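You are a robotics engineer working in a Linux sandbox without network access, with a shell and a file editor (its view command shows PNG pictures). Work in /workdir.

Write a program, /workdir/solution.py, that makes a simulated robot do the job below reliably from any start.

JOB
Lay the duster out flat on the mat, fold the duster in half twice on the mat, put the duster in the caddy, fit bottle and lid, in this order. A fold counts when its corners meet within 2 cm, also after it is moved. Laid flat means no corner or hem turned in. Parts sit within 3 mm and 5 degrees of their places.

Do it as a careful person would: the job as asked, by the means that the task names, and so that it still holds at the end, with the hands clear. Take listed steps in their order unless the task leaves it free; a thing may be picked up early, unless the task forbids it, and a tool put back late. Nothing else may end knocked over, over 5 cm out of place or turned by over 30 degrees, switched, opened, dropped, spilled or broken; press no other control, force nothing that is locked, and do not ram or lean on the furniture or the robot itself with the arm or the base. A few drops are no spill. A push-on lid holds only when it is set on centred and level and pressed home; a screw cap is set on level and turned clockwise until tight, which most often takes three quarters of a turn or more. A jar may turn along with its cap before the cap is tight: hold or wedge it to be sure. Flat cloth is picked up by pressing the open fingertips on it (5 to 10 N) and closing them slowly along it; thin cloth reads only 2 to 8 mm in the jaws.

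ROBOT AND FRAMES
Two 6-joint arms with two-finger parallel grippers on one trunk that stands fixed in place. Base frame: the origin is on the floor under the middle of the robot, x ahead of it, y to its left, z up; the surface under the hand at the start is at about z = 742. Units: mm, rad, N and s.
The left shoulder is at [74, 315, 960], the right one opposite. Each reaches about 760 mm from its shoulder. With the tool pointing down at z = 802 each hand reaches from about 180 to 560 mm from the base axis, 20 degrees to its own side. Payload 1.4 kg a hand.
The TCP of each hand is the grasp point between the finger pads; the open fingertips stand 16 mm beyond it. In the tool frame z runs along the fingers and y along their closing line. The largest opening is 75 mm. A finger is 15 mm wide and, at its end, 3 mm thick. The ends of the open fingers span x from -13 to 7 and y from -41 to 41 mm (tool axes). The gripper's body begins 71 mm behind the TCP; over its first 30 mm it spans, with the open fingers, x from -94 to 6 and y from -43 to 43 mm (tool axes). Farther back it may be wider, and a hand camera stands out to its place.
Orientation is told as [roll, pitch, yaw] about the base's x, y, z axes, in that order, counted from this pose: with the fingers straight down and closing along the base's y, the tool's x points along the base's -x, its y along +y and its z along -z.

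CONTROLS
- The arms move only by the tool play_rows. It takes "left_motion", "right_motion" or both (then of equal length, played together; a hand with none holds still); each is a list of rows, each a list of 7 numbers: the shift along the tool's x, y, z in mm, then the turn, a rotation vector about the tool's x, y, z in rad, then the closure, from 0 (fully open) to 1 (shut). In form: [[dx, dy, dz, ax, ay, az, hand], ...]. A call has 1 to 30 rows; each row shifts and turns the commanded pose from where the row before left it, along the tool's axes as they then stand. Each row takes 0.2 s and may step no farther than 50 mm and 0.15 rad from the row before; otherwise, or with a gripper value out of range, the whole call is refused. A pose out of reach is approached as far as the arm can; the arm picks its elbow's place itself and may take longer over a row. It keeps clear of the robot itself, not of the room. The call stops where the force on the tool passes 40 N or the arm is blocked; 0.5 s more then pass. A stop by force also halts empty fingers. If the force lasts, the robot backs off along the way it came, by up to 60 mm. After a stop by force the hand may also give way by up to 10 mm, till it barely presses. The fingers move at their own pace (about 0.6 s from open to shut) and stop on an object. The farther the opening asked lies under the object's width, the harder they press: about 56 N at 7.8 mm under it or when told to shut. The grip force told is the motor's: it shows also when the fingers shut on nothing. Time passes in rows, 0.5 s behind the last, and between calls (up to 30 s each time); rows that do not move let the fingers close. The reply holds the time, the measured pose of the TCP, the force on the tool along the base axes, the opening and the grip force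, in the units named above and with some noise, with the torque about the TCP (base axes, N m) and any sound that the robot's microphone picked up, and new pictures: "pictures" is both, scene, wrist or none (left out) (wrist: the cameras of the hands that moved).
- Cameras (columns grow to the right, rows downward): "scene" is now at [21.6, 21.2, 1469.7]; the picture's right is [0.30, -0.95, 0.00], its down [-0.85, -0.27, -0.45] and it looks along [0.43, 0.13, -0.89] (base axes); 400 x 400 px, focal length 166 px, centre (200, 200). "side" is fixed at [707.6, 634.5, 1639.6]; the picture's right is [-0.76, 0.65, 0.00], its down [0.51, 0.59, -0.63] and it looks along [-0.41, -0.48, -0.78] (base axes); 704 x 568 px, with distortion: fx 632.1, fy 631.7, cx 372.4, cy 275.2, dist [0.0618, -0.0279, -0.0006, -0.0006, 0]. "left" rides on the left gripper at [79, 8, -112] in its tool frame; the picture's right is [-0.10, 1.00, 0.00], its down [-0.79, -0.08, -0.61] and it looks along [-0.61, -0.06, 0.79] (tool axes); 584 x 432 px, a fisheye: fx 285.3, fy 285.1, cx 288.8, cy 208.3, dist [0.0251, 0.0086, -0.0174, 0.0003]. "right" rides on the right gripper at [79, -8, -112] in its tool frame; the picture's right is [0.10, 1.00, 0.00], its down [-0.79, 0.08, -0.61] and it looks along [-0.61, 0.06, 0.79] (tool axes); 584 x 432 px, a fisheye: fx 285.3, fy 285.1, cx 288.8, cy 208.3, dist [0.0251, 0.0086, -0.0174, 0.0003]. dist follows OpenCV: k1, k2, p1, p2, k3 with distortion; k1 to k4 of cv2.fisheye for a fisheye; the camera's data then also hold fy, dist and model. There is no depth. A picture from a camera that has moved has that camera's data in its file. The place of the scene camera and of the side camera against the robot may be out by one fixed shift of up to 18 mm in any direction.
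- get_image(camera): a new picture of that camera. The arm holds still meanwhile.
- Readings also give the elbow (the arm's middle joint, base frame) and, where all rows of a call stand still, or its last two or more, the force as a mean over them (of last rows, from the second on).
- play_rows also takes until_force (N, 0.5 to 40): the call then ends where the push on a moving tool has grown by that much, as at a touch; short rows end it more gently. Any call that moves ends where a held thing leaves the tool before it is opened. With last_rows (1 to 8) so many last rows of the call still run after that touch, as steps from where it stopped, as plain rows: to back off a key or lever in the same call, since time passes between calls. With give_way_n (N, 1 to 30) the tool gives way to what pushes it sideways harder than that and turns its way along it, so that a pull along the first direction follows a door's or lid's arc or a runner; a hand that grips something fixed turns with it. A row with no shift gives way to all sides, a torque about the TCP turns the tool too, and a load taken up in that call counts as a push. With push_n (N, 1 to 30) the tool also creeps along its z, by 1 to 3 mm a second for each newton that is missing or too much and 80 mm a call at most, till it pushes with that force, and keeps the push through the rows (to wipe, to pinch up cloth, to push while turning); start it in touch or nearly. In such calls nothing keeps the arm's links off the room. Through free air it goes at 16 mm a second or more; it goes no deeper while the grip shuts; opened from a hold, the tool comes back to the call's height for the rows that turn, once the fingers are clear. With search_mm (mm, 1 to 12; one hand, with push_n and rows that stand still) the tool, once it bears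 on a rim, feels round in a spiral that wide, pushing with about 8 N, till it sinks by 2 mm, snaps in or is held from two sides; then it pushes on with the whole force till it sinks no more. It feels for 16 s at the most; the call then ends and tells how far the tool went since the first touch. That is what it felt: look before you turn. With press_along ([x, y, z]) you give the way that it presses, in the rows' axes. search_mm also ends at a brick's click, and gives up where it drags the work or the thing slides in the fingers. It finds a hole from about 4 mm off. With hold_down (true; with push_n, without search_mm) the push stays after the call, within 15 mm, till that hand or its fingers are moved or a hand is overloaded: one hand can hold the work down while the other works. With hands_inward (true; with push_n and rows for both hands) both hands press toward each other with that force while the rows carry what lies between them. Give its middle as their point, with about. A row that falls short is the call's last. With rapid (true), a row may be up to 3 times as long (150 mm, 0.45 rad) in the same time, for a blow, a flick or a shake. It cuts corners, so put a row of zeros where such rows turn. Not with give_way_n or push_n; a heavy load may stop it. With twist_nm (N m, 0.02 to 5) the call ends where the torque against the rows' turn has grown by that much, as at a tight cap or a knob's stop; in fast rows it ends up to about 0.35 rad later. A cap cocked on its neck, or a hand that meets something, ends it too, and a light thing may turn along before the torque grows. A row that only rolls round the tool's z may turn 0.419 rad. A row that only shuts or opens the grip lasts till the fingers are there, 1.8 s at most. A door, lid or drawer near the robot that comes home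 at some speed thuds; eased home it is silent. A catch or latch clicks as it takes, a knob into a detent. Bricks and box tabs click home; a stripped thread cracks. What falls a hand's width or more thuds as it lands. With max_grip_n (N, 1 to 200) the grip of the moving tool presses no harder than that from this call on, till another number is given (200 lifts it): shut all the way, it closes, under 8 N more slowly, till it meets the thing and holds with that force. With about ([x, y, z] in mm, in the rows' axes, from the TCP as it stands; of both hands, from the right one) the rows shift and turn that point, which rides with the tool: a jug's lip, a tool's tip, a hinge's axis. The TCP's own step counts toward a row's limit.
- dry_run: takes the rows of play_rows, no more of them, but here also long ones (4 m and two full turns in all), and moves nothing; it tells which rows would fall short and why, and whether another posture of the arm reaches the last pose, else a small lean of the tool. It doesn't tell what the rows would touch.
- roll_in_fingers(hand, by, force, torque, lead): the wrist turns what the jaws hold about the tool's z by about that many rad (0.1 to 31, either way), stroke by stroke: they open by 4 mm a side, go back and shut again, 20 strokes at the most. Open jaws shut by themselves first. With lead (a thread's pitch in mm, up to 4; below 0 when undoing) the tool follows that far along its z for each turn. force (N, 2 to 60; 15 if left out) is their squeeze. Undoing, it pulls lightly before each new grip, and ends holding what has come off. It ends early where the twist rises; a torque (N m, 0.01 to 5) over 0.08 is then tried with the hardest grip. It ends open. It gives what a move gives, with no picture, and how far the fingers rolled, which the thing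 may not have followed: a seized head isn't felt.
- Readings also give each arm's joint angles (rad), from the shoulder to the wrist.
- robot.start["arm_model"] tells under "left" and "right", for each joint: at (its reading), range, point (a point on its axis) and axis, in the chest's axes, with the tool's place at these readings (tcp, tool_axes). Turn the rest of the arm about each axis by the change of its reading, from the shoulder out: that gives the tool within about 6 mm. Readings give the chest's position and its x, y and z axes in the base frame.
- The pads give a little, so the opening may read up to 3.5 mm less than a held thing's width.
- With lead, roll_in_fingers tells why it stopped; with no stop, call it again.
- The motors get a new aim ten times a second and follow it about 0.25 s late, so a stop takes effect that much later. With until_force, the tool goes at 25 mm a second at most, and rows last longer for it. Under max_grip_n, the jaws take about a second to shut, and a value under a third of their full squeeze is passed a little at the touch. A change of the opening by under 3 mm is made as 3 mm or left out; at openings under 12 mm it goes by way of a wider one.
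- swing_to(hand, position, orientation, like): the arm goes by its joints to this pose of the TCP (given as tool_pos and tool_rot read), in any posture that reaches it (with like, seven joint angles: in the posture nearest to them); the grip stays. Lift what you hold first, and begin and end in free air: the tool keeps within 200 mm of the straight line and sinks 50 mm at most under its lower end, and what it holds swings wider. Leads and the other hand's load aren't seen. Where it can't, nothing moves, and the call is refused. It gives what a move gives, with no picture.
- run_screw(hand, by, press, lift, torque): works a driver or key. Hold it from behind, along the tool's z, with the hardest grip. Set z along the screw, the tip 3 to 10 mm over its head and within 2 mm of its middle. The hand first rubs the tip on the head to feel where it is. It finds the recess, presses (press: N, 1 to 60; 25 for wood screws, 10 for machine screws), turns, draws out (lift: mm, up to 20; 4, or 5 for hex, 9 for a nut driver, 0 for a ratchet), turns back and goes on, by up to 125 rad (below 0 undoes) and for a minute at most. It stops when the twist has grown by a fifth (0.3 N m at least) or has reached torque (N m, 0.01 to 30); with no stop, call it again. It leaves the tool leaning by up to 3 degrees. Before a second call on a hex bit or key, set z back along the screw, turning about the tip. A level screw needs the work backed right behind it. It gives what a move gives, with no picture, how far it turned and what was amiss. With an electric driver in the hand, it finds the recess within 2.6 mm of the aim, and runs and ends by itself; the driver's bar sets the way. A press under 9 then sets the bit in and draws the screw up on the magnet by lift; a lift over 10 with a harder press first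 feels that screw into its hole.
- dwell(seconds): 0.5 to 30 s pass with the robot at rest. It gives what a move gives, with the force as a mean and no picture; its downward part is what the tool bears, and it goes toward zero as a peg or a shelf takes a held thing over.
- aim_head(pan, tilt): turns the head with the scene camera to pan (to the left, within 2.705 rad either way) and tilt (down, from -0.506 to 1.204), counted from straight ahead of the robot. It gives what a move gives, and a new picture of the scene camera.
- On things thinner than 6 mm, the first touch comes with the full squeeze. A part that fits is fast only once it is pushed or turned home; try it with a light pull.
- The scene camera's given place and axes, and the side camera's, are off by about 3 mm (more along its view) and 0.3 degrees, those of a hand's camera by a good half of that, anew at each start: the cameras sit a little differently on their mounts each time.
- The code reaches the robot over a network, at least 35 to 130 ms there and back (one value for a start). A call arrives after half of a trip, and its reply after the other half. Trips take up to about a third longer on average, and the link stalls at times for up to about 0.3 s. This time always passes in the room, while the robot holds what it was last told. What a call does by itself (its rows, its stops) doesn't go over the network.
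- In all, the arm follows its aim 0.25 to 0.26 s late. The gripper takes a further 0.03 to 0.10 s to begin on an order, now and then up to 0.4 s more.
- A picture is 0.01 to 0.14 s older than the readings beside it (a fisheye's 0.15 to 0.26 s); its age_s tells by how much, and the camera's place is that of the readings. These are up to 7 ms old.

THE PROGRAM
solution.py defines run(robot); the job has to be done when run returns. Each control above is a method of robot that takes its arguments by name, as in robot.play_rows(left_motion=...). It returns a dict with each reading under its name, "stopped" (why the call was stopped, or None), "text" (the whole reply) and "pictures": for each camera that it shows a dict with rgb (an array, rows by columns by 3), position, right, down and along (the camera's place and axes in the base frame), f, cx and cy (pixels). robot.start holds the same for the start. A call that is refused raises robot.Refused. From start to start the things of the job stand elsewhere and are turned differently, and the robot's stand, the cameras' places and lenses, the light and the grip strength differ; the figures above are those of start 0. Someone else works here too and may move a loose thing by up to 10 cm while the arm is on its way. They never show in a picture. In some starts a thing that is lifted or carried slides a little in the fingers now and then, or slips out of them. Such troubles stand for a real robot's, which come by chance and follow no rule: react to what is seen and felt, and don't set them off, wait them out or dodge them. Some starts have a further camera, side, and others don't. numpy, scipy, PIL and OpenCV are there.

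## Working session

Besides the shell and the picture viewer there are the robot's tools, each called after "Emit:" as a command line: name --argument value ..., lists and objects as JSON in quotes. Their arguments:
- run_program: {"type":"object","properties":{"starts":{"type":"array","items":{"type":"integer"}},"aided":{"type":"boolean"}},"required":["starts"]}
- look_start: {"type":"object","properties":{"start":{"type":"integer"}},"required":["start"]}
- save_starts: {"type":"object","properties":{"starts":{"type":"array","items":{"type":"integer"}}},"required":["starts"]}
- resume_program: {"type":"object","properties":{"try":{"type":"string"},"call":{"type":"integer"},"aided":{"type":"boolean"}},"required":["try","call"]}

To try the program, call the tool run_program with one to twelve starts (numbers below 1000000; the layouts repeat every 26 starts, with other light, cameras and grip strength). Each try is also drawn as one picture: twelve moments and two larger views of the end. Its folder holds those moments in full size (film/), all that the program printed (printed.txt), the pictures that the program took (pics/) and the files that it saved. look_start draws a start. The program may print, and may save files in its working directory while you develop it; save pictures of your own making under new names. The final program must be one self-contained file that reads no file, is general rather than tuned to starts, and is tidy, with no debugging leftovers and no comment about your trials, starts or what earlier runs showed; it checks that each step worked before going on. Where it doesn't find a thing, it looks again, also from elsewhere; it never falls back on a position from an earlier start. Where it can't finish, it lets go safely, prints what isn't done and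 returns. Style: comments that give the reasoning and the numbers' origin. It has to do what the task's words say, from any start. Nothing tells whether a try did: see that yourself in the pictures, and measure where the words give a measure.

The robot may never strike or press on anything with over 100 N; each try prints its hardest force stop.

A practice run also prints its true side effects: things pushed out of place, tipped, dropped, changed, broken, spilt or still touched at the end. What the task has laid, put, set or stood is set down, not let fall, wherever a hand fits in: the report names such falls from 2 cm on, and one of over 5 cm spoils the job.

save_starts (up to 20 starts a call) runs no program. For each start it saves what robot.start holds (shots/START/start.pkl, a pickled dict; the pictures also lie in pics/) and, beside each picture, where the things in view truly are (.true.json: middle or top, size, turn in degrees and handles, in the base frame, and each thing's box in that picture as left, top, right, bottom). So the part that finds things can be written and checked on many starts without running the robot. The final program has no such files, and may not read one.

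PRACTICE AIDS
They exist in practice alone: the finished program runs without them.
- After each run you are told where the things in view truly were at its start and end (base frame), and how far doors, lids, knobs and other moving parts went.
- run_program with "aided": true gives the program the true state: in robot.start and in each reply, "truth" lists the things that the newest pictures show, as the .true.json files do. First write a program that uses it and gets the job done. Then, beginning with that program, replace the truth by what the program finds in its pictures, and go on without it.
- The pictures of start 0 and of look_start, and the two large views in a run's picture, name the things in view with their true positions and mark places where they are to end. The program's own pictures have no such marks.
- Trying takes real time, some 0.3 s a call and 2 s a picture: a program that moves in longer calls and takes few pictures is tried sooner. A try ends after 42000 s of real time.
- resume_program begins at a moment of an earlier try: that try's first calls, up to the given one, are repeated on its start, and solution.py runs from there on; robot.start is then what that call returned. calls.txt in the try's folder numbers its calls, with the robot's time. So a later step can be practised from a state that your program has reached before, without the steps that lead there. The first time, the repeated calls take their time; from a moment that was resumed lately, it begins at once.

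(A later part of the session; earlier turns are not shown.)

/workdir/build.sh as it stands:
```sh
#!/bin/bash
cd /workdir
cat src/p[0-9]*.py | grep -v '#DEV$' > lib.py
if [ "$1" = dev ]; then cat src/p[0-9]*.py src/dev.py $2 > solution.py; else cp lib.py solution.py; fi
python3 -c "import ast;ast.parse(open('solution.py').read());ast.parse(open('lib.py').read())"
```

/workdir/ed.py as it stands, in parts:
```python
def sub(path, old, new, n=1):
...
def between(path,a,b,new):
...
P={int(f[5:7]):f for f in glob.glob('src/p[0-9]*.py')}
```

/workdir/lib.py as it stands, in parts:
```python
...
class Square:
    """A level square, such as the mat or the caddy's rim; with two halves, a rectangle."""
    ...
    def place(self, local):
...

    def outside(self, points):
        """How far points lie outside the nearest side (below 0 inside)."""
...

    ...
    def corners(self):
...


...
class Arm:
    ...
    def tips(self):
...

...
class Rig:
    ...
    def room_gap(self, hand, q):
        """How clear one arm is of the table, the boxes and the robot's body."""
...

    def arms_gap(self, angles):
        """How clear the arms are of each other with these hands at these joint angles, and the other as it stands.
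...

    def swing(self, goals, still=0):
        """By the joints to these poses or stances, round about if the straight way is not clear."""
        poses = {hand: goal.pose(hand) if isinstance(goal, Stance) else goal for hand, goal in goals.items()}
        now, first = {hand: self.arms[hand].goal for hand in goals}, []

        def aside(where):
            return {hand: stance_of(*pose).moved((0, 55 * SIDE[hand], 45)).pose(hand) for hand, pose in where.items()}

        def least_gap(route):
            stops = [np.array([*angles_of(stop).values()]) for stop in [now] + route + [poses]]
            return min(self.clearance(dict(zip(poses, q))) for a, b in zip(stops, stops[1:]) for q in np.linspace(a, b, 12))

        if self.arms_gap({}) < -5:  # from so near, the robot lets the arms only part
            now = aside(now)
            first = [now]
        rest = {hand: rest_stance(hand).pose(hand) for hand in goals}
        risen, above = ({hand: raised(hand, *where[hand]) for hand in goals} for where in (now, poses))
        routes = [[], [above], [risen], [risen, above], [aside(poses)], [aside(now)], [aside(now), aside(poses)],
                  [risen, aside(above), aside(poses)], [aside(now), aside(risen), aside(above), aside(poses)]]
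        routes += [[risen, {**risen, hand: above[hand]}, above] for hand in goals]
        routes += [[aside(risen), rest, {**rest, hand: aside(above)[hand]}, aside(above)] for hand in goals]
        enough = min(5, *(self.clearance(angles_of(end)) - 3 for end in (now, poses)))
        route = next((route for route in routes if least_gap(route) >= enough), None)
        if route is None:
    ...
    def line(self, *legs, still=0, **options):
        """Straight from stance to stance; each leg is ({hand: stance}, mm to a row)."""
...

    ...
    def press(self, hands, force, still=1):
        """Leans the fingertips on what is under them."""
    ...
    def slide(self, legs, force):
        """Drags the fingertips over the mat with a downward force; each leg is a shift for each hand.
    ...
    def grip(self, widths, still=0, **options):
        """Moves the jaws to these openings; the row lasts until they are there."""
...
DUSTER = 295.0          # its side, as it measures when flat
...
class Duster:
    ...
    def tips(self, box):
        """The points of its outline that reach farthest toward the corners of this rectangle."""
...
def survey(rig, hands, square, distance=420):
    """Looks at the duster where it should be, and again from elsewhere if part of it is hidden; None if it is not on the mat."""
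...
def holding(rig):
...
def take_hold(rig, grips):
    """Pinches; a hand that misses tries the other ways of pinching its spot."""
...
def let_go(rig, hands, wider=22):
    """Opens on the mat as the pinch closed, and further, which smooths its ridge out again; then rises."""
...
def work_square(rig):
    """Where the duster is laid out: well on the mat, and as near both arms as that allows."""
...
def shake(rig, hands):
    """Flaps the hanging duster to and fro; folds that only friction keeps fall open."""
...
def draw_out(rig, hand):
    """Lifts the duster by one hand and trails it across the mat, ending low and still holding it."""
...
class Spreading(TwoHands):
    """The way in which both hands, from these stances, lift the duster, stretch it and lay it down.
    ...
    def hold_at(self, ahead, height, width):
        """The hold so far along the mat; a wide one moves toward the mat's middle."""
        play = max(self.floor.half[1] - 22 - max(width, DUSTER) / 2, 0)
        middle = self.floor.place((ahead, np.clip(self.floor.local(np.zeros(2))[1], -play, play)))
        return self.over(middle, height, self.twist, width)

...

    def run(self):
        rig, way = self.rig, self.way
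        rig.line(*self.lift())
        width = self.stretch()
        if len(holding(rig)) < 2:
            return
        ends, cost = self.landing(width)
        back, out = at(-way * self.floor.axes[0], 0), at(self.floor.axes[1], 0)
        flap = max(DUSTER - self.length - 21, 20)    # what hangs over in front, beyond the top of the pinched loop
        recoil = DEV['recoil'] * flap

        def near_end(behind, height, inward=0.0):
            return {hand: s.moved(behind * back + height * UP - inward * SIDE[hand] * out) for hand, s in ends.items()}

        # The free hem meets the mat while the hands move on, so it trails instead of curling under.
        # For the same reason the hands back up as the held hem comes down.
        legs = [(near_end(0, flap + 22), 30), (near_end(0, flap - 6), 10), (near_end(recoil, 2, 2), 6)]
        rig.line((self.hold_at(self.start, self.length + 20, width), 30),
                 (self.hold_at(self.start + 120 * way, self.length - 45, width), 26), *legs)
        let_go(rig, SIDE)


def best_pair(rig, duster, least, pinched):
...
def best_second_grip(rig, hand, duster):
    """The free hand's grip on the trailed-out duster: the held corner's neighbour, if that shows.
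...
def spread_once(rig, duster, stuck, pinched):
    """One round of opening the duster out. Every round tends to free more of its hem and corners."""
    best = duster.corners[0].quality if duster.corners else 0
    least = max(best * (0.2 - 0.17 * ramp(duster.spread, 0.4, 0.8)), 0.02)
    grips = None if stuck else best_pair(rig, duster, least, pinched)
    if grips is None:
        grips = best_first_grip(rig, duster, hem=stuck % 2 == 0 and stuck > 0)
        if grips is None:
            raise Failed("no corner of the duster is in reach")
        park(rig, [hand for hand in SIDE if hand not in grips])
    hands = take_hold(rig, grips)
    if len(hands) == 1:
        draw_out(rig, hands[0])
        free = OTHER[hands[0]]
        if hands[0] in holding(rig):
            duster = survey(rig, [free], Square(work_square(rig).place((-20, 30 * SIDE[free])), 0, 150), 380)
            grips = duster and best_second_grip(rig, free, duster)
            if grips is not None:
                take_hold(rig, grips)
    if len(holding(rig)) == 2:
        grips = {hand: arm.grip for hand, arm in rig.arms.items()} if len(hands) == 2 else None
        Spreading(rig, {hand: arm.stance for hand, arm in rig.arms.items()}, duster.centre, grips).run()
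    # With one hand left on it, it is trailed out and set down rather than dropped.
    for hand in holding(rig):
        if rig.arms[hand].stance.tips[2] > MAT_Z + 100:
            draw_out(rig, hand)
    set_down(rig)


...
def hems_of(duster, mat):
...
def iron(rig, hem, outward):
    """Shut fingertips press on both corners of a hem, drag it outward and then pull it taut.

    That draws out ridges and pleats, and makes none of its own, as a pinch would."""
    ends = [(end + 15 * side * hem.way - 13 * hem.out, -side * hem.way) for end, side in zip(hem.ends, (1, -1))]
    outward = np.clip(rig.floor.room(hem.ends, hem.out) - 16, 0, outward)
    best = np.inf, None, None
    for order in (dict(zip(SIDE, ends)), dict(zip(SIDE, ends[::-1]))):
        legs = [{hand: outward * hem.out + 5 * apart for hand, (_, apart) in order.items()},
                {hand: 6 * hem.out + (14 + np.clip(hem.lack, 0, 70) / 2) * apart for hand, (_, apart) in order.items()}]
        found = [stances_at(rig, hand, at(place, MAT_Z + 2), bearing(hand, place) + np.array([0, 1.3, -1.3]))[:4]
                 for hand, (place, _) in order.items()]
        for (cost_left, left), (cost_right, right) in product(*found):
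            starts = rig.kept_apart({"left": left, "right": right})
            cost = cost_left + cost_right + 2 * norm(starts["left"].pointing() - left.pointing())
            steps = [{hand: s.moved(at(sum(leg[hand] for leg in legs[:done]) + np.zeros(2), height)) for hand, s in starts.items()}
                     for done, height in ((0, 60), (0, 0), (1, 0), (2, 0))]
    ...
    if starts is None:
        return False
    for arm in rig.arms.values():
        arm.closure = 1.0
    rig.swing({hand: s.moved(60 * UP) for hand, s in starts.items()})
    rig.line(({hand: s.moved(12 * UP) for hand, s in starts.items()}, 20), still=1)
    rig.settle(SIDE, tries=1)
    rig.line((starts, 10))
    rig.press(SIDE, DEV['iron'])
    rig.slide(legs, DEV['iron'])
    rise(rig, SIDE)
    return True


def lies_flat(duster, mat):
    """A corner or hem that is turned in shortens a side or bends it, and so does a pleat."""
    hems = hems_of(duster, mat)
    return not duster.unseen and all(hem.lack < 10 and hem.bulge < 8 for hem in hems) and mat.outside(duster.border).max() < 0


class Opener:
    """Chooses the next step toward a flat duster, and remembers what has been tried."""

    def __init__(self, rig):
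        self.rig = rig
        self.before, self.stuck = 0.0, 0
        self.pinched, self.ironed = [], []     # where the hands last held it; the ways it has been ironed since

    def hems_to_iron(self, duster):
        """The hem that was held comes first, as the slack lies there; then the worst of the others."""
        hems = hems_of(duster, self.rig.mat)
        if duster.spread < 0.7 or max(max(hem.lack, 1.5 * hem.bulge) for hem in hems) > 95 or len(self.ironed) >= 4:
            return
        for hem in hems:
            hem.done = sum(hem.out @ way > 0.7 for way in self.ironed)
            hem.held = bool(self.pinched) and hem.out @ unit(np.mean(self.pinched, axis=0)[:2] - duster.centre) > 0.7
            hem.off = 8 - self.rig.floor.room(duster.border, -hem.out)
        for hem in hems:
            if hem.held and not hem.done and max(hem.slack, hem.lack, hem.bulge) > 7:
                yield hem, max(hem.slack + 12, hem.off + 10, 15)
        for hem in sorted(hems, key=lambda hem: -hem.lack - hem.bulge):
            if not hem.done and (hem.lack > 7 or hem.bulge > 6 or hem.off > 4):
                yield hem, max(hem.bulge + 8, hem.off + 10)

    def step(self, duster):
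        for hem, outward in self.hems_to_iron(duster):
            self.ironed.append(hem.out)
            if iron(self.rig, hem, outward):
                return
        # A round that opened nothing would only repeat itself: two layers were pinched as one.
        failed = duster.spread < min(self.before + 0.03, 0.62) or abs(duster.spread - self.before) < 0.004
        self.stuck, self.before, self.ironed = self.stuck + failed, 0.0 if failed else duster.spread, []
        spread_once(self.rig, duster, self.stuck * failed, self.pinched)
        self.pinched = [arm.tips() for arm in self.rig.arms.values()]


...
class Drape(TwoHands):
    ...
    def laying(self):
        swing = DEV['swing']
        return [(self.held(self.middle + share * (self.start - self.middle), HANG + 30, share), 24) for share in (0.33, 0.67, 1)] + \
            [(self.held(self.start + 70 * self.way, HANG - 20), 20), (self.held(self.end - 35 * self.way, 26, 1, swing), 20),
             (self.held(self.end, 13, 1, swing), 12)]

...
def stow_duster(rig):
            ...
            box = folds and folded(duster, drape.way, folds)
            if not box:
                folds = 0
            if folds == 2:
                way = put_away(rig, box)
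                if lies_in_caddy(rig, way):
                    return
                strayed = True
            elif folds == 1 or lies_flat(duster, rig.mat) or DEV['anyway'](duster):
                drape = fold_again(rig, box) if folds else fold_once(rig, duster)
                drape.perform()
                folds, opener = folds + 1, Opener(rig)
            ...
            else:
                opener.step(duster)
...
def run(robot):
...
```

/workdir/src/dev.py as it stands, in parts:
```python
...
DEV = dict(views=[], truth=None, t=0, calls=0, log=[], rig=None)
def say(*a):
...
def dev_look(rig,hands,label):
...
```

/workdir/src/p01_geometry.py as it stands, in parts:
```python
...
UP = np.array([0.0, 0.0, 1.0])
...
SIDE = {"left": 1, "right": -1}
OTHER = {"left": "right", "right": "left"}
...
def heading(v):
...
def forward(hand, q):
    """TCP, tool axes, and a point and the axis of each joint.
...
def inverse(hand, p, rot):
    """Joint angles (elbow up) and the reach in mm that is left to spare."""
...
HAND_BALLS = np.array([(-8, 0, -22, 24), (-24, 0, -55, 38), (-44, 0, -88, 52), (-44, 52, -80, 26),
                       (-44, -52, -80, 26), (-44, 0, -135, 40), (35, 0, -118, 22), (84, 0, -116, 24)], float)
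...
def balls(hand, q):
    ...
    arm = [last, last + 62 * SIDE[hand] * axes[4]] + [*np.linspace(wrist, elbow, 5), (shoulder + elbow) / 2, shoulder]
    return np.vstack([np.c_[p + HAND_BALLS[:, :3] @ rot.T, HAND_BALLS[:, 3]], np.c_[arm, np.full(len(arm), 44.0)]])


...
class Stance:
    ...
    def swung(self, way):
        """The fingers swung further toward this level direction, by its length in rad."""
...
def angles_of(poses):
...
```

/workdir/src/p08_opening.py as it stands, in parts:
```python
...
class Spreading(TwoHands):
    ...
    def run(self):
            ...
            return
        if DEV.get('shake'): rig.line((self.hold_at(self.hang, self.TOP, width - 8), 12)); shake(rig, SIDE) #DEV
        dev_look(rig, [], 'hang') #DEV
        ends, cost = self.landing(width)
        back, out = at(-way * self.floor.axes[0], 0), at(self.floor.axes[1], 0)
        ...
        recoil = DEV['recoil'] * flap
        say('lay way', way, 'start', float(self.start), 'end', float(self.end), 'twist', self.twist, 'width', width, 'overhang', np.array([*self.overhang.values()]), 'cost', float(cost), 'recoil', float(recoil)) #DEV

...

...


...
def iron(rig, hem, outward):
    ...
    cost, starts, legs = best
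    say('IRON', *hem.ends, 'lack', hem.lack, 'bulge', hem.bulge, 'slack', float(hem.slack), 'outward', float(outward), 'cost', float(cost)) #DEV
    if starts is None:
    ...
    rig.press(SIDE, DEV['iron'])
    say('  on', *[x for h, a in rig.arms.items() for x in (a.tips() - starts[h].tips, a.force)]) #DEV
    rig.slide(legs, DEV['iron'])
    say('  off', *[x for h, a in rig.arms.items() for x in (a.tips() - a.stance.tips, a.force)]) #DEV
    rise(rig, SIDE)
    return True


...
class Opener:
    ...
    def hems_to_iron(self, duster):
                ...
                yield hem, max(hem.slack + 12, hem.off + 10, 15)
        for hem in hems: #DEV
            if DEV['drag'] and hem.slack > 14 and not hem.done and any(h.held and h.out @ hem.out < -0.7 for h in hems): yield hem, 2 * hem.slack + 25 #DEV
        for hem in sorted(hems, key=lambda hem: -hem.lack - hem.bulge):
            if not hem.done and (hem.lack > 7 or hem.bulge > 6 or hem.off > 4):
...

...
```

View /workdir/v/a.png

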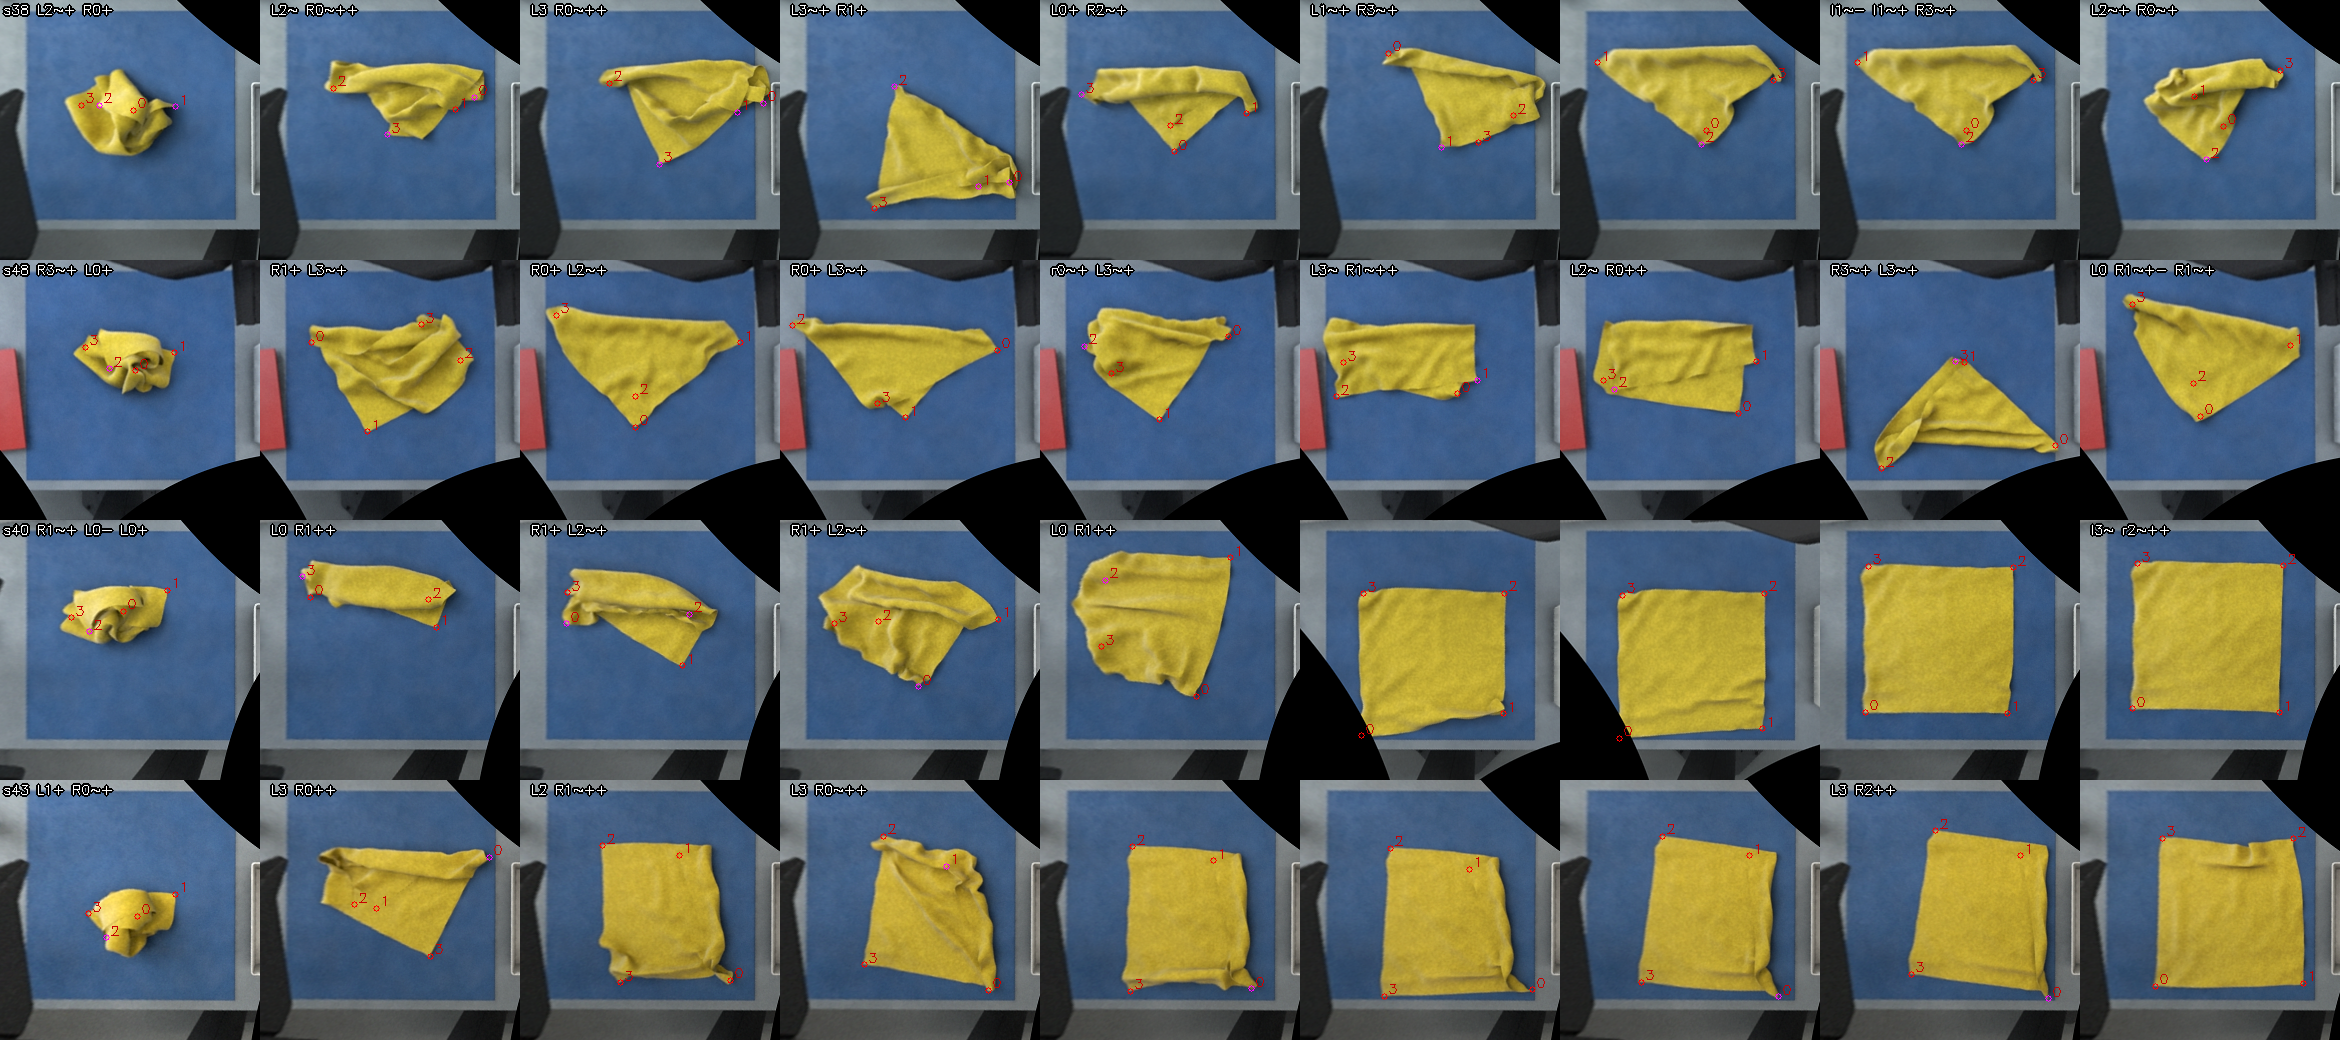

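```bash
cd /workdir && cat ed.py && cp -r src old/src_014 && cat src/p04_looking.py && cat mock.py | head -60
```

```text
def sub(path, old, new, n=1):
    s=open(path).read(); assert s.count(old)>=1,(path,old); assert n==0 or s.count(old)==n,(path,old,s.count(old)); open(path,'w').write(s.replace(old,new))
def between(path,a,b,new):
    s=open(path).read(); i=s.index(a); j=s.index(b,i) if b else len(s); open(path,'w').write(s[:i]+new+s[j:])
import glob
P={int(f[5:7]):f for f in glob.glob('src/p[0-9]*.py')}


# ----------------------------------------------------------------------------
# Looking
# ----------------------------------------------------------------------------

def scene_view(rig, target):
    """A picture from the head, turned to the target."""
    pan = np.clip(heading(target), -2.7, 2.7)
    tilt = np.clip(np.arctan2(1470 - MAT_Z, norm(target[:2]) - 20), 0, 1.2)   # the head is at z = 1470
    return View(rig.take(rig.robot.aim_head(pan=float(pan), tilt=float(tilt)))["pictures"]["scene"])


def find_mat(view):
    """The mat in a picture from the head, or None."""
    for part in blobs(view.blue(), 300):
        points = view.on_plane(np.argwhere(part)[:, ::-1], MAT_Z)[:, :2]
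        centre, size, angle = cv2.minAreaRect(points.astype(np.float32))
        if np.abs(np.array(size) / (2 * MAT_HALF) - 1).max() > 0.15:
            continue
        border = view.on_plane(mat_border(view), MAT_Z)
        first = np.r_[centre, wrap(np.radians(angle), np.pi / 2)]
        border = border[np.abs(Square(first[:2], first[2], MAT_HALF).outside(border)) < 25]
        if len(border) > 60:
            fit = least_squares(lambda x: Square(x[:2], x[2], MAT_HALF).outside(border), first,
                                loss="soft_l1", f_scale=3, x_scale=[1, 1, 0.005]).x
            return Square(fit[:2], fit[2], MAT_HALF)
    return None


def viewpoint(rig, hand, points, distance, unlike=(), divide=None):
    """A pose from which the hand's camera sees these points steeply and past its shut fingers.

    With `divide`, the arm keeps to its own side of that y, for the other's sake."""
    offset, mount = hand_camera(hand)
    points, now = np.reshape(points, (-1, 3)), rig.angles(hand)
    centre, best = points.mean(0), (np.inf, None)
    home, rng = bearing(hand, centre), np.random.default_rng(0)
    for _ in range(5000):
        rot = turn(rng.uniform(-0.2, 1.0) * at(along(home - np.pi / 2), 0)) @ \
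            facing(home + rng.uniform(-2.0, 2.0), rng.uniform(-0.7, 0.3))
        sight = rot @ mount @ unit([rng.uniform(-0.6, 0.6), rng.uniform(-0.5, -0.1), 1])
        eye = centre - sight * distance * rng.uniform(0.85, 1.2)
        p = eye - rot @ offset
        if sight[2] > -0.7 or not reaches(hand, p, rot):
            continue
        c = (points - eye) @ rot @ mount
        radius = np.hypot(c[:, 0], c[:, 1]) + 1e-9
        uv = (289, 208) + 285 * c[:, :2] * (np.arctan2(radius, c[:, 2]) / radius)[:, None]
        seen = (uv[:, 1] > 12) & (np.hypot(*(uv - (289, 208)).T) < 275) & ~behind_gripper(uv, 0)
        q = inverse(hand, p, rot)[0]
        cost = 8 * (1 - seen.mean()) + 3 * (1 + sight[2]) + abs(norm(eye - centre) / distance - 1)
        cost += 0.1 * np.abs(q - now).max() + sum(max(0.0, 1.5 - norm(eye - v.p) / 100) for v in unlike)
        if cost >= best[0]:
            continue
        shape = balls(hand, q)
        if divide is None:
            apart = gap(shape, balls(OTHER[hand], rig.angles(OTHER[hand])))
        else:
            apart = 2 * (SIDE[hand] * (shape[:, 1] - divide) - shape[:, 3]).min()
        if apart > 30 and rig.room_gap(hand, q) > 20:
            best = cost, (p, rot)
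    if best[1] is None:
        raise Failed("the %s hand finds no place to look from" % hand)
    return best[1]


def park(rig, hands, still=0):
    goals = {hand: rest_stance(hand) for hand in hands
             if norm(rig.arms[hand].goal[0] - rest_stance(hand).pose(hand)[0]) > 1}
    if goals:
        rig.swing(goals, still)


def look_at(rig, hands, points, distance, unlike=()):
    """Moves these empty hands to good viewpoints and takes a picture with each."""
    divide = float(np.clip(np.mean(points, axis=0)[1], -20, 80)) if len(hands) == 2 else None
    poses = {hand: viewpoint(rig, hand, points, distance, unlike, divide) for hand in hands}
    for hand in hands:
        rig.arms[hand].closure = 1.0
    rig.swing(poses, still=3)
    return [rig.look(hand) for hand in hands]


def spread_over(square, z, count=5):
    grid = np.linspace(-1, 1, count)
    return np.array([at(square.place(square.half * np.array([a, b])), z) for a in grid for b in grid])


def leaflet_boxes(mat, foot):
    """The leaflet stands behind the job's things and leans back; it is 265 mm high."""
    return {"leaflet's foot": (Square(mat.place((foot + 530, 0)), mat.yaw, 500), 830.0),
            "leaflet's top": (Square(mat.place((foot + 585, 0)), mat.yaw, 500), 1010.0)}


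def calibrate(rig):
    """Finds the mat, then lets each hand see it from several sides until its pictures hold no surprise."""
    park(rig, SIDE, still=1)
    for target in ((430, 50), (430, 300), (430, -250), (700, 0)):
        rig.mat = find_mat(scene_view(rig, np.array(target, float)))
        if rig.mat is not None:
            break
    else:
        raise Failed("the mat was not found")
    # Until the things are found, the hands keep above the tallest of them, the bottle.
    rig.room = {"things": (Square(rig.mat.centre, 0, 2000), 846.0), **leaflet_boxes(rig.mat, MAT_HALF)}
    seen, agreed = [], dict.fromkeys(SIDE, 0)
    for _ in range(6):
        seen = seen[-4:] + look_at(rig, SIDE, spread_over(rig.mat, MAT_Z), 430, unlike=seen)
        for hand, view in zip(SIDE, seen[-2:]):
            if view.support < 100 or (agreed[hand] and norm(view.surprise[:3]) > 16):
                rig.arms[hand].calibration, agreed[hand] = Calibration(hand), 0
            else:
                agreed[hand] += 1
        if min(agreed.values()) >= 2:
            break
    else:
        raise Failed("the hands do not see the mat's edges")
    # The head's camera may be out by 18 mm. That now shows as a shift of both arms'
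    # bases; moving the mat instead keeps the sums about reach right.
    shift = np.mean([arm.calibration.mean[24:26] for arm in rig.arms.values()], axis=0)
    rig.mat.centre -= shift
    for arm in rig.arms.values():
        arm.calibration.mean[24:26] -= shift
        arm.goal = arm.pose()
"""Kinematic stand-in for smoke tests: python3 mock.py START"""
import sys,os,pickle,json,glob,runpy,numpy as np,cv2
from scipy.spatial.transform import Rotation
import lib
from lib import *
class Refused(Exception): pass
class Mock:
    Refused=Refused
    def __init__(s,n):
        s.start=pickle.load(open(f'/workdir/shots/{n}/start.pkl','rb')); s.t=0; s.T={}; s.start['pictures'].pop('side',None)
        for f in glob.glob(f'/workdir/shots/{n}/pics/*.true.json'):
            j=json.load(open(f)); j=j if isinstance(j,list) else [v for v in j.values() if isinstance(v,list)][0]
            for t in j: s.T[t['name']+('T' if 'top' in t else '')]=t
        s.start['truth']=list(s.T.values()); s.mat=Square(s.T['matT']['top'],0,210)
        s.pose={h:(np.array(s.start[h+'_tool_pos']),Rotation.from_euler('xyz',s.start[h+'_tool_rot']).as_matrix()@FINGERS_DOWN) for h in SIDE}
        s.w={h:75. for h in SIDE}; s.held={h:False for h in SIDE}; s.scene=s.start['pictures']['scene']; s.k=0
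        c=np.array(s.T['duster']['centre'][:2]); w=s.mat.nearest((430,0),165)
        s.shapes=[c+np.array([(-60,-60),(10,-110),(60,-30),(50,70),(-10,100),(-60,40)]),
                  w+np.array([(150,-150),(150,150),(-20,60),(-150,-150)]), w+np.array([(147,-147),(147,147),(-125,135),(-105,0),(-125,-135)]),
                  w+np.array([(147,-147),(147,147),(-147,147),(-147,-147)]), w+np.array([(0,-150),(0,150),(-150,150),(-150,-150)]),w+np.array([(0,-150),(0,0),(-150,0),(-150,-150)]),w+np.array([(0,0),(0,1),(1,0)])]
        s.poly=s.shapes[0]; s.part={}; s.was={}; s.open={h:True for h in SIDE}
    def reply(s,**k):
        r=dict(t=s.t,stopped=None,text='',pictures={},truth=list(s.T.values()))
        for h in SIDE:
            p,R=s.pose[h]; r[h+'_tool_pos']=p.tolist(); r[h+'_tool_rot']=Rotation.from_matrix(R@FINGERS_DOWN).as_euler('xyz').tolist(); r[h+'_width']=s.w[h]; r[h+'_force']=[0,0,0]; r[h+'_finger_force']=0.; r[h+'_joint angles']=[0]*7
        if all(s.held.values()) and s.pose['left'][0][2]>1000:
            d=s.pose['left'][0]-s.pose['right'][0]; over=max(norm(d)-275,0)/2
            for h in SIDE: r[h+'_tool_pos']=(s.pose[h][0]-SIDE[h]*unit(d)*over).tolist()
        r.update(k); return r
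    def play_rows(s,**k):
        for h in SIDE:
            rows=k.get(h+'_motion')
            if not rows: continue
            assert len(rows)<=30
            for r in rows:
                m=3 if k.get('rapid') else 1
                assert norm(r[:3])<=50*m and norm(r[3:6])<=.15*m and 0<=r[6]<=1,r
                p,R=s.pose[h]; s.pose[h]=p+R@r[:3],R@turn(r[3:6]); w=75*(1-r[6])
                if norm((s.pose[h][0]-p)[:2])>9 and s.held[h] and 775<p[2]: s.dir=unit((s.pose[h][0]-p)[:2])
                if w<2.5 and s.w[h]>2.6 and p[2]<790 and s.open[h]: s.held[h]=True
                if w<1 and not any(s.held.values()) and p[2]<765 and s.k==2 and not s.open[h] and s.t>s.__dict__.setdefault('ti',s.t)+20: s.k=3; s.poly=s.shapes[3]
                s.open[h]=w>2.5
                if w>9 and s.held[h]:
                    s.held[h]=False
                    if not any(s.held.values()):
                        s.k=min(s.k+1,len(s.shapes)-1); s.poly=s.shapes[s.k]
                        if s.k in (4,5):
                            a,b=s.was['left'],s.was['right']; u=unit(a-b); v=left_of(u)*np.sign(left_of(u)@s.dir); c=(a+b)/2; L=147 if s.k==4 else 74
                            s.poly=np.array([c+u*L+v*22,c-u*L+v*22,c-u*L-v*125,c+u*L-v*125]); print('laid',c,v,s.dir)
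                        if s.k==6: s.poly=np.array(s.T['caddyT']['top'][:2])+np.array([(-70,-70),(70,-70),(70,70),(-70,70)])
                if s.held[h]: s.was[h]=s.pose[h][0][:2]
                s.w[h]=max(w,(w+1.6+3*(s.k>=4))*s.held[h])
                for n,hz,ww in (('polish bottle',16,31),('caddy lid',17,32)):
                    c=np.array(s.T[n]['centre'])+hz*UP
                    if w<ww and (s.part.get(h)==n or norm(c-s.pose[h][0])<14):
                        s.part[h]=n; s.w[h]=ww; s.held[h]=False; s.T[n]['centre']=(s.pose[h][0]-hz*UP).tolist()
                    elif s.part.get(h)==n: s.part[h]=None; s.T[n]['centre'][2]=742+(52 if hz==16 else 20)
            n=len(rows)
        s.t+=.2*n+.6
        if sum(s.held.values())==1 and s.k==0 and s.t>0:
```

```bash
cd /workdir && cat > /tmp/e.py <<'E'
import sys; sys.path.insert(0,'/workdir')
from ed import *
sub(P[1],'''    return np.vstack([np.c_[p + HAND_BALLS[:, :3] @ rot.T, HAND_BALLS[:, 3]], np.c_[arm, np.full(len(arm), 44.0)]])''',
'''    radii = [44, 44, 52, 62, 64, 64, 62, 44, 44]    # the forearm is cranked, so it needs larger ones
    return np.vstack([np.c_[p + HAND_BALLS[:, :3] @ rot.T, HAND_BALLS[:, 3]], np.c_[arm, radii]])''')
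sub(P[3],'''            now = aside(now)
            first = [now]
''','''            now = self.parted(now)
            first = [now]
''')
sub(P[3],'''    def swing(self, goals, still=0):''','''    def parted(self, poses):
        """Poses a little way off, to which these hands get with the arms drawing apart from the start."""
        start = angles_of(poses)

        def moved(hand, outward, up):
            q = inverse(hand, poses[hand][0] + up * UP, poses[hand][1])[0]
            return q - (outward, 0, 0, 0, 0, 0)

        def merit(end):
            steps = [{hand: start[hand] + share * (q - start[hand]) for hand, q in end.items()} for share in (0.1, 0.4, 1)]
            room = min(0, *(self.room_gap(hand, q) for step in steps for hand, q in step.items()))
            return np.dot([self.arms_gap(step) for step in steps], (6, 1, 0.3)) + 8 * room

        ways = [[moved(hand, outward, up) for outward in (0, 0.2) for up in (0, 40) if up or not outward or p[2] > 790]
                for hand, (p, _) in poses.items()]
        best = max((dict(zip(poses, ends)) for ends in product(*ways)), key=merit)
        return {hand: forward(hand, q)[:2] for hand, q in best.items()}

    def swing(self, goals, still=0):''')
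# opening
sub(P[8],'''        if DEV.get('shake'): rig.line((self.hold_at(self.hang, self.TOP, width - 8), 12)); shake(rig, SIDE) #DEV
        dev_look(rig, [], 'hang') #DEV
''','')
sub(P[8],'''        recoil = DEV['recoil'] * flap
''','')
sub(P[8],", 'recoil', float(recoil)) #DEV",") #DEV")
sub(P[8],'''        legs = [(near_end(0, flap + 22), 30), (near_end(0, flap - 6), 10), (near_end(recoil, 2, 2), 6)]
        if not recoil: legs = [(near_end(45, 28), 30), (near_end(10, 10), 15), (near_end(0, 0, 3), 6)] #DEV
        rig.line((self.hold_at(self.start, self.length + 20, width), 30),
                 (self.hold_at(self.start + 120 * way, self.length - 45, width), 26), *legs)
        let_go(rig, SIDE)
''','''        rig.line((self.hold_at(self.start, self.length + 20, width), 30),
                 (self.hold_at(self.start + 120 * way, self.length - 45, width), 26),
                 (near_end(0, flap + 22), 30), (near_end(0, flap - 6), 10), (near_end(0.8 * flap, 2, 2), 6))
        return width
''')
sub(P[8],'''    def run(self):
        rig, way = self.rig, self.way''','''    def run(self):
        """Ends on the mat, still holding, and tells how wide the hold is."""
        rig, way = self.rig, self.way''')
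sub(P[8],'''        if len(holding(rig)) < 2:
            return
        ends''','''        if len(holding(rig)) < 2:
            return 0
        ends''')
sub(P[8],"play = max(self.floor.half[1] - 22 - max(width, DUSTER) / 2, 0)","play = max(self.floor.half[1] - 30 - max(width, DUSTER) / 2, 0)")
between(P[8],'''    hands = take_hold(rig, grips)
    if len(hands) == 1:''','''    # With one hand left on it''','''    if len(take_hold(rig, grips)) == 1:
        draw_out(rig, holding(rig)[0])
    for last in (False, False, True):
        if len(holding(rig)) == 1:
            free, grips = OTHER[holding(rig)[0]], None
            duster = survey(rig, [free], Square(work_square(rig).place((-20, 30 * SIDE[free])), 0, 150), 380)
            second = duster and best_second_grip(rig, free, duster)
            if second:
                take_hold(rig, second)
        if len(holding(rig)) < 2:
            break
        width = Spreading(rig, {hand: arm.stance for hand, arm in rig.arms.items()}, duster.centre, grips).run()
        if len(holding(rig)) < 2:
            break
        if last or width < DUSTER + 20:
            let_go(rig, SIDE)
            break
        # Held wider than a hem, it lies as two stacked triangles, and their tip is next to both held corners.
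        free = min(SIDE, key=lambda hand: getattr(rig.arms[hand].grip.spot, "quality", 0) - (rig.arms[hand].width > 2.9))
        say('diagonal', width, 'free', free) #DEV
        let_go(rig, [free])
        rig.line(({OTHER[free]: rig.arms[OTHER[free]].stance.moved(15 * UP).swung(-0.3 * SIDE[OTHER[free]] * rig.floor.axes[1])}, 10))
''')
sub(P[8],'''    best = np.inf, None, None
    for order in (dict(zip(SIDE, ends)), dict(zip(SIDE, ends[::-1]))):
        legs = [{hand: outward * hem.out + 5 * apart for hand, (_, apart) in order.items()},''','''    # It is also drawn sideways if an end is off the mat, or would be once it is taut.
    rooms = [rig.floor.room(hem.ends, apart) - 12 - np.clip(hem.lack, 0, 70) / 2 for _, apart in ends]
    aside = (np.clip(-rooms[0], 0, max(rooms[1], 0)) - np.clip(-rooms[1], 0, max(rooms[0], 0))) * hem.way
    best = np.inf, None, None
    for order in (dict(zip(SIDE, ends)), dict(zip(SIDE, ends[::-1]))):
        legs = [{hand: outward * hem.out + aside + 5 * apart for hand, (_, apart) in order.items()},''')
sub(P[8],"'outward', float(outward), 'cost'","'outward', float(outward), 'aside', aside, 'cost'")
sub(P[8],"rig.press(SIDE, DEV['iron'])","rig.press(SIDE, 4)")
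sub(P[8],"rig.slide(legs, DEV['iron'])","rig.slide(legs, 4)")
sub(P[8],"    say('  on', *[x for h, a in rig.arms.items() for x in (a.tips() - starts[h].tips, a.force)]) #DEV\n","")
sub(P[8],"    say('  off', *[x for h, a in rig.arms.items() for x in (a.tips() - a.stance.tips, a.force)]) #DEV\n","")
between(P[8],'def lies_flat','class Opener','')
sub(P[8],'''        for hem in hems: #DEV
            if DEV['drag'] and hem.slack > 14 and not hem.done and any(h.held and h.out @ hem.out < -0.7 for h in hems): yield hem, 2 * hem.slack + 25 #DEV
''','')
sub(P[8],'''            if not hem.done and (hem.lack > 7 or hem.bulge > 6 or hem.off > 4):''','''            if not hem.done and (hem.lack > 9 or hem.bulge > 7 or hem.off > 4 or self.rig.mat.outside(np.array(hem.ends)).max() > -3):''')
sub(P[8],'''    def step(self, duster):''','''    def is_done(self, duster):
        """A corner or hem that is turned in shortens a side or bends it by 20 mm or more; less than that are ripples.

        Those are ironed out too, as long as that promises to help."""
        hems, mat = hems_of(duster, self.rig.mat), self.rig.mat
        say('flat?', 'lack', np.array([h.lack for h in hems]), 'bulge', np.array([h.bulge for h in hems]), 'out', float(mat.outside(duster.border).max()), 'yaw', heading(hems[0].way)) #DEV
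        ripples = 11 if len(self.ironed) < 2 and any(self.hems_to_iron(duster)) else 17
        return (not duster.unseen and duster.spread > 0.965 and mat.outside(duster.border).max() < 0
                and all(max(hem.lack, 1.3 * hem.bulge) < ripples for hem in hems))

    def step(self, duster):''')
sub(P[8],"or abs(duster.spread - self.before) < 0.004","or (abs(duster.spread - self.before) < 0.004 and duster.spread < 0.9)")
sub(P[9],"lies_flat(duster, rig.mat) or DEV['anyway'](duster)","opener.is_done(duster)")
sub(P[9],"        swing = DEV['swing']\n","")
sub(P[9],"26, 1, swing), 20)","26, 1, 0.3), 20)")
sub(P[9],"13, 1, swing), 12)","13, 1, 0.3), 12)")
E
python3 /tmp/e.py && ./build.sh && python3 t37.py && sed -n 1,58p src/p01_geometry.py && cat t32.py t29.py | head -70
```

```text
[((10, 13), -8), ((9, 12), -7), ((10, 12), -3), ((9, 13), 0)]
   [ 339.  -86. 1060.   52.] [ 355. -191. 1081.   64.] [ 298. -107.  821.] [ 555. -119.  822.]
[((14, 10), -5), ((13, 10), 6), ((13, 9), 15), ((14, 9), 19)]
   [ 284.  257. 1123.   62.] [ 261.  168. 1065.   52.] [486. 208. 824.] [253. 156. 821.]
[((14, 10), -10), ((13, 10), 6), ((14, 9), 8), ((13, 9), 16)]
   [ 280.  259. 1128.   62.] [ 259.  169. 1083.   52.] [490. 213. 882.] [250. 156. 839.]
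[((13, 10), 2), ((13, 9), 3), ((12, 9), 3), ((12, 10), 16)]
   [ 369.  229. 1080.   64.] [ 345.  114. 1066.   52.] [538. 156. 828.] [294. 122. 828.]
[((13, 10), 0), ((13, 9), 0), ((12, 9), 6), ((12, 10), 13)]
   [ 368.  228. 1087.   64.] [ 347.  115. 1075.   52.] [541. 153. 855.] [295. 122. 837.]
import re
from itertools import product

import cv2
import numpy as np
from scipy import ndimage
from scipy.optimize import least_squares
from scipy.spatial.transform import Rotation

# ----------------------------------------------------------------------------
# Geometry and kinematics (mm, rad)
# ----------------------------------------------------------------------------

MAT_Z = 742.0       # top of the mat, from the task
TABLE_Z = 740.0     # the mat is 2 mm thick
MAT_HALF = 210.0    # the mat is 420 mm square
TIP = 16.0          # the fingertips stand this far beyond the TCP
OPENING = 75.0
UP = np.array([0.0, 0.0, 1.0])
FINGERS_DOWN = np.diag([-1.0, 1.0, -1.0])   # tool axes at roll = pitch = yaw = 0
SIDE = {"left": 1, "right": -1}
OTHER = {"left": "right", "right": "left"}

# Joint ranges of robot.start["arm_model"] (its third joint is locked and left
# out), less a margin for the friction lead that is added to every command.
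JOINT_MIN = np.array([-2.50, -1.45, 0.60, -1.49, 0.10, -2.00])   # the elbow is straight at 0.24
JOINT_MAX = np.array([2.50, 2.00, 2.95, 1.49, 3.04, 2.00])


class Failed(Exception):
    """A step cannot be finished; the text says why."""


class Knocked(Failed):
    """The robot stopped a move because the arm met something or lost its load."""


def turn(vector):
    return cv2.Rodrigues(np.array(vector, float))[0]


def turn_vector(matrix):
    return Rotation.from_matrix(matrix).as_rotvec()


def norm(v):
    return float(np.linalg.norm(v))


def unit(v):
    return np.asarray(v, float) / max(norm(v), 1e-9)


def heading(v):
    return float(np.arctan2(v[1], v[0]))


def along(angle):
from t29 import *
import lib,time
lib.DEV={}
for m in [(380.0, -50.0), (380.0, 0.0), (380.0, 100.0), (380.0, 150.0), (430.0, -50.0), (430.0, 50.0),  (430.0, 150.0), (480.0, 0.0), (480.0, 50.0), (480.0, 150.0), (530.0, 100.0), (530.0, 150.0)]:
  for left in (210,175)[:1+(m[0]>450)]:
    rig=fake(m); mat=rig.mat; rig.floor=Square(mat.place((0,(left-210)/2)),0,(210,(left+210)/2)); box=work_square(rig); box=Square(box.centre,box.yaw,(147.,147.)); t=time.time()
    g,d=plan_first_fold(rig,box,None)
    strip=Square(d.centre,heading(d.way),(74,147)); e,c=strip_edges(strip)
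    g2={h:facing_grip(rig,h,sp,8 if h==c else 30,44) for h,sp in e.items()}
    print(m,left,[(round(x.stance.yaw,1),round(x.stance.pitch,1)) for x in g.values()],'c',d.centre.round(),'tw %.2f'%d.twist,'way',d.way.round(1),'run',d.run,'cost %.2f'%d.cost(),'pc %.0f'%rig.path_clearance(straight(d.stances,d.lifting()+d.laying())),'%.1fs'%(time.time()-t),end=' | ')
    if None in g2.values(): print('NO'); continue
    d=second_drape(rig,{h:x.stance for h,x in g2.items()})
    print(c,[round(x.cost,1) for x in g2.values()],d.centre.round(),d.way.round(1),d.run,'%.2f'%d.cost(),'pc %.0f'%rig.path_clearance(straight(d.stances,d.lifting()+d.laying())))
from lib import *
import json,glob
class A: pass
def fake(mat):
    rig=object.__new__(Rig); rig.mat=Square(mat,0,210); rig.room={'caddy':(Square(np.array(mat)+(-40,-345),0,100),795.)}
    rig.room.update(leaflet_boxes(rig.mat,210)); rig.arms={}
    for h in SIDE:
        a=A(); a.goal=rest_stance(h).pose(h); rig.arms[h]=a
    return rig
if __name__=='__main__':
  mats=[]
  for n in range(26):
    for f in glob.glob(f'shots/{n}/pics/*scene*.true.json'):
        mats+=[tuple(t['top'][:2]) for t in json.load(open(f))['things'] if t['name']=='mat']
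  print(sorted(set(mats)))
  for m in sorted(set(mats)):
    rig=fake(m); c=rig.mat.nearest((400,0),170); out=[]
    for far in SIDE:
        near=OTHER[far]
        f=stances_at(rig,far,at(c+(133,0),742),[0]); n=stances_at(rig,near,at(c-(133,0),742),[0])
        if not f or not n: out.append(f'{far}: none {len(f)} {len(n)}'); continue
        f,n=f[0][1],n[0][1]
        cl=[rig.clearance({far:inverse(far,*f.moved((0,dy,dz)).pose(far))[0],near:inverse(near,*n.moved((0,dy,dz)).pose(near))[0]}) for dy,dz in((0,0),(-120,150),(120,150),(-60,10),(60,10))]
        ln=[f.moved((0,dy,dz)).lean(far) for dy,dz in((-120,150),(120,150),(-60,10),(60,10))]
        out.append(f'{far[0]} far yaw {f.yaw:.2f} p {f.pitch:.2f} | near yaw {n.yaw:.2f} p {n.pitch:.2f} | cl {np.round(cl)} lean {[None if l is None else round(l,2) for l in ln]}')
    print(m,c); [print('    ',o) for o in out]
```

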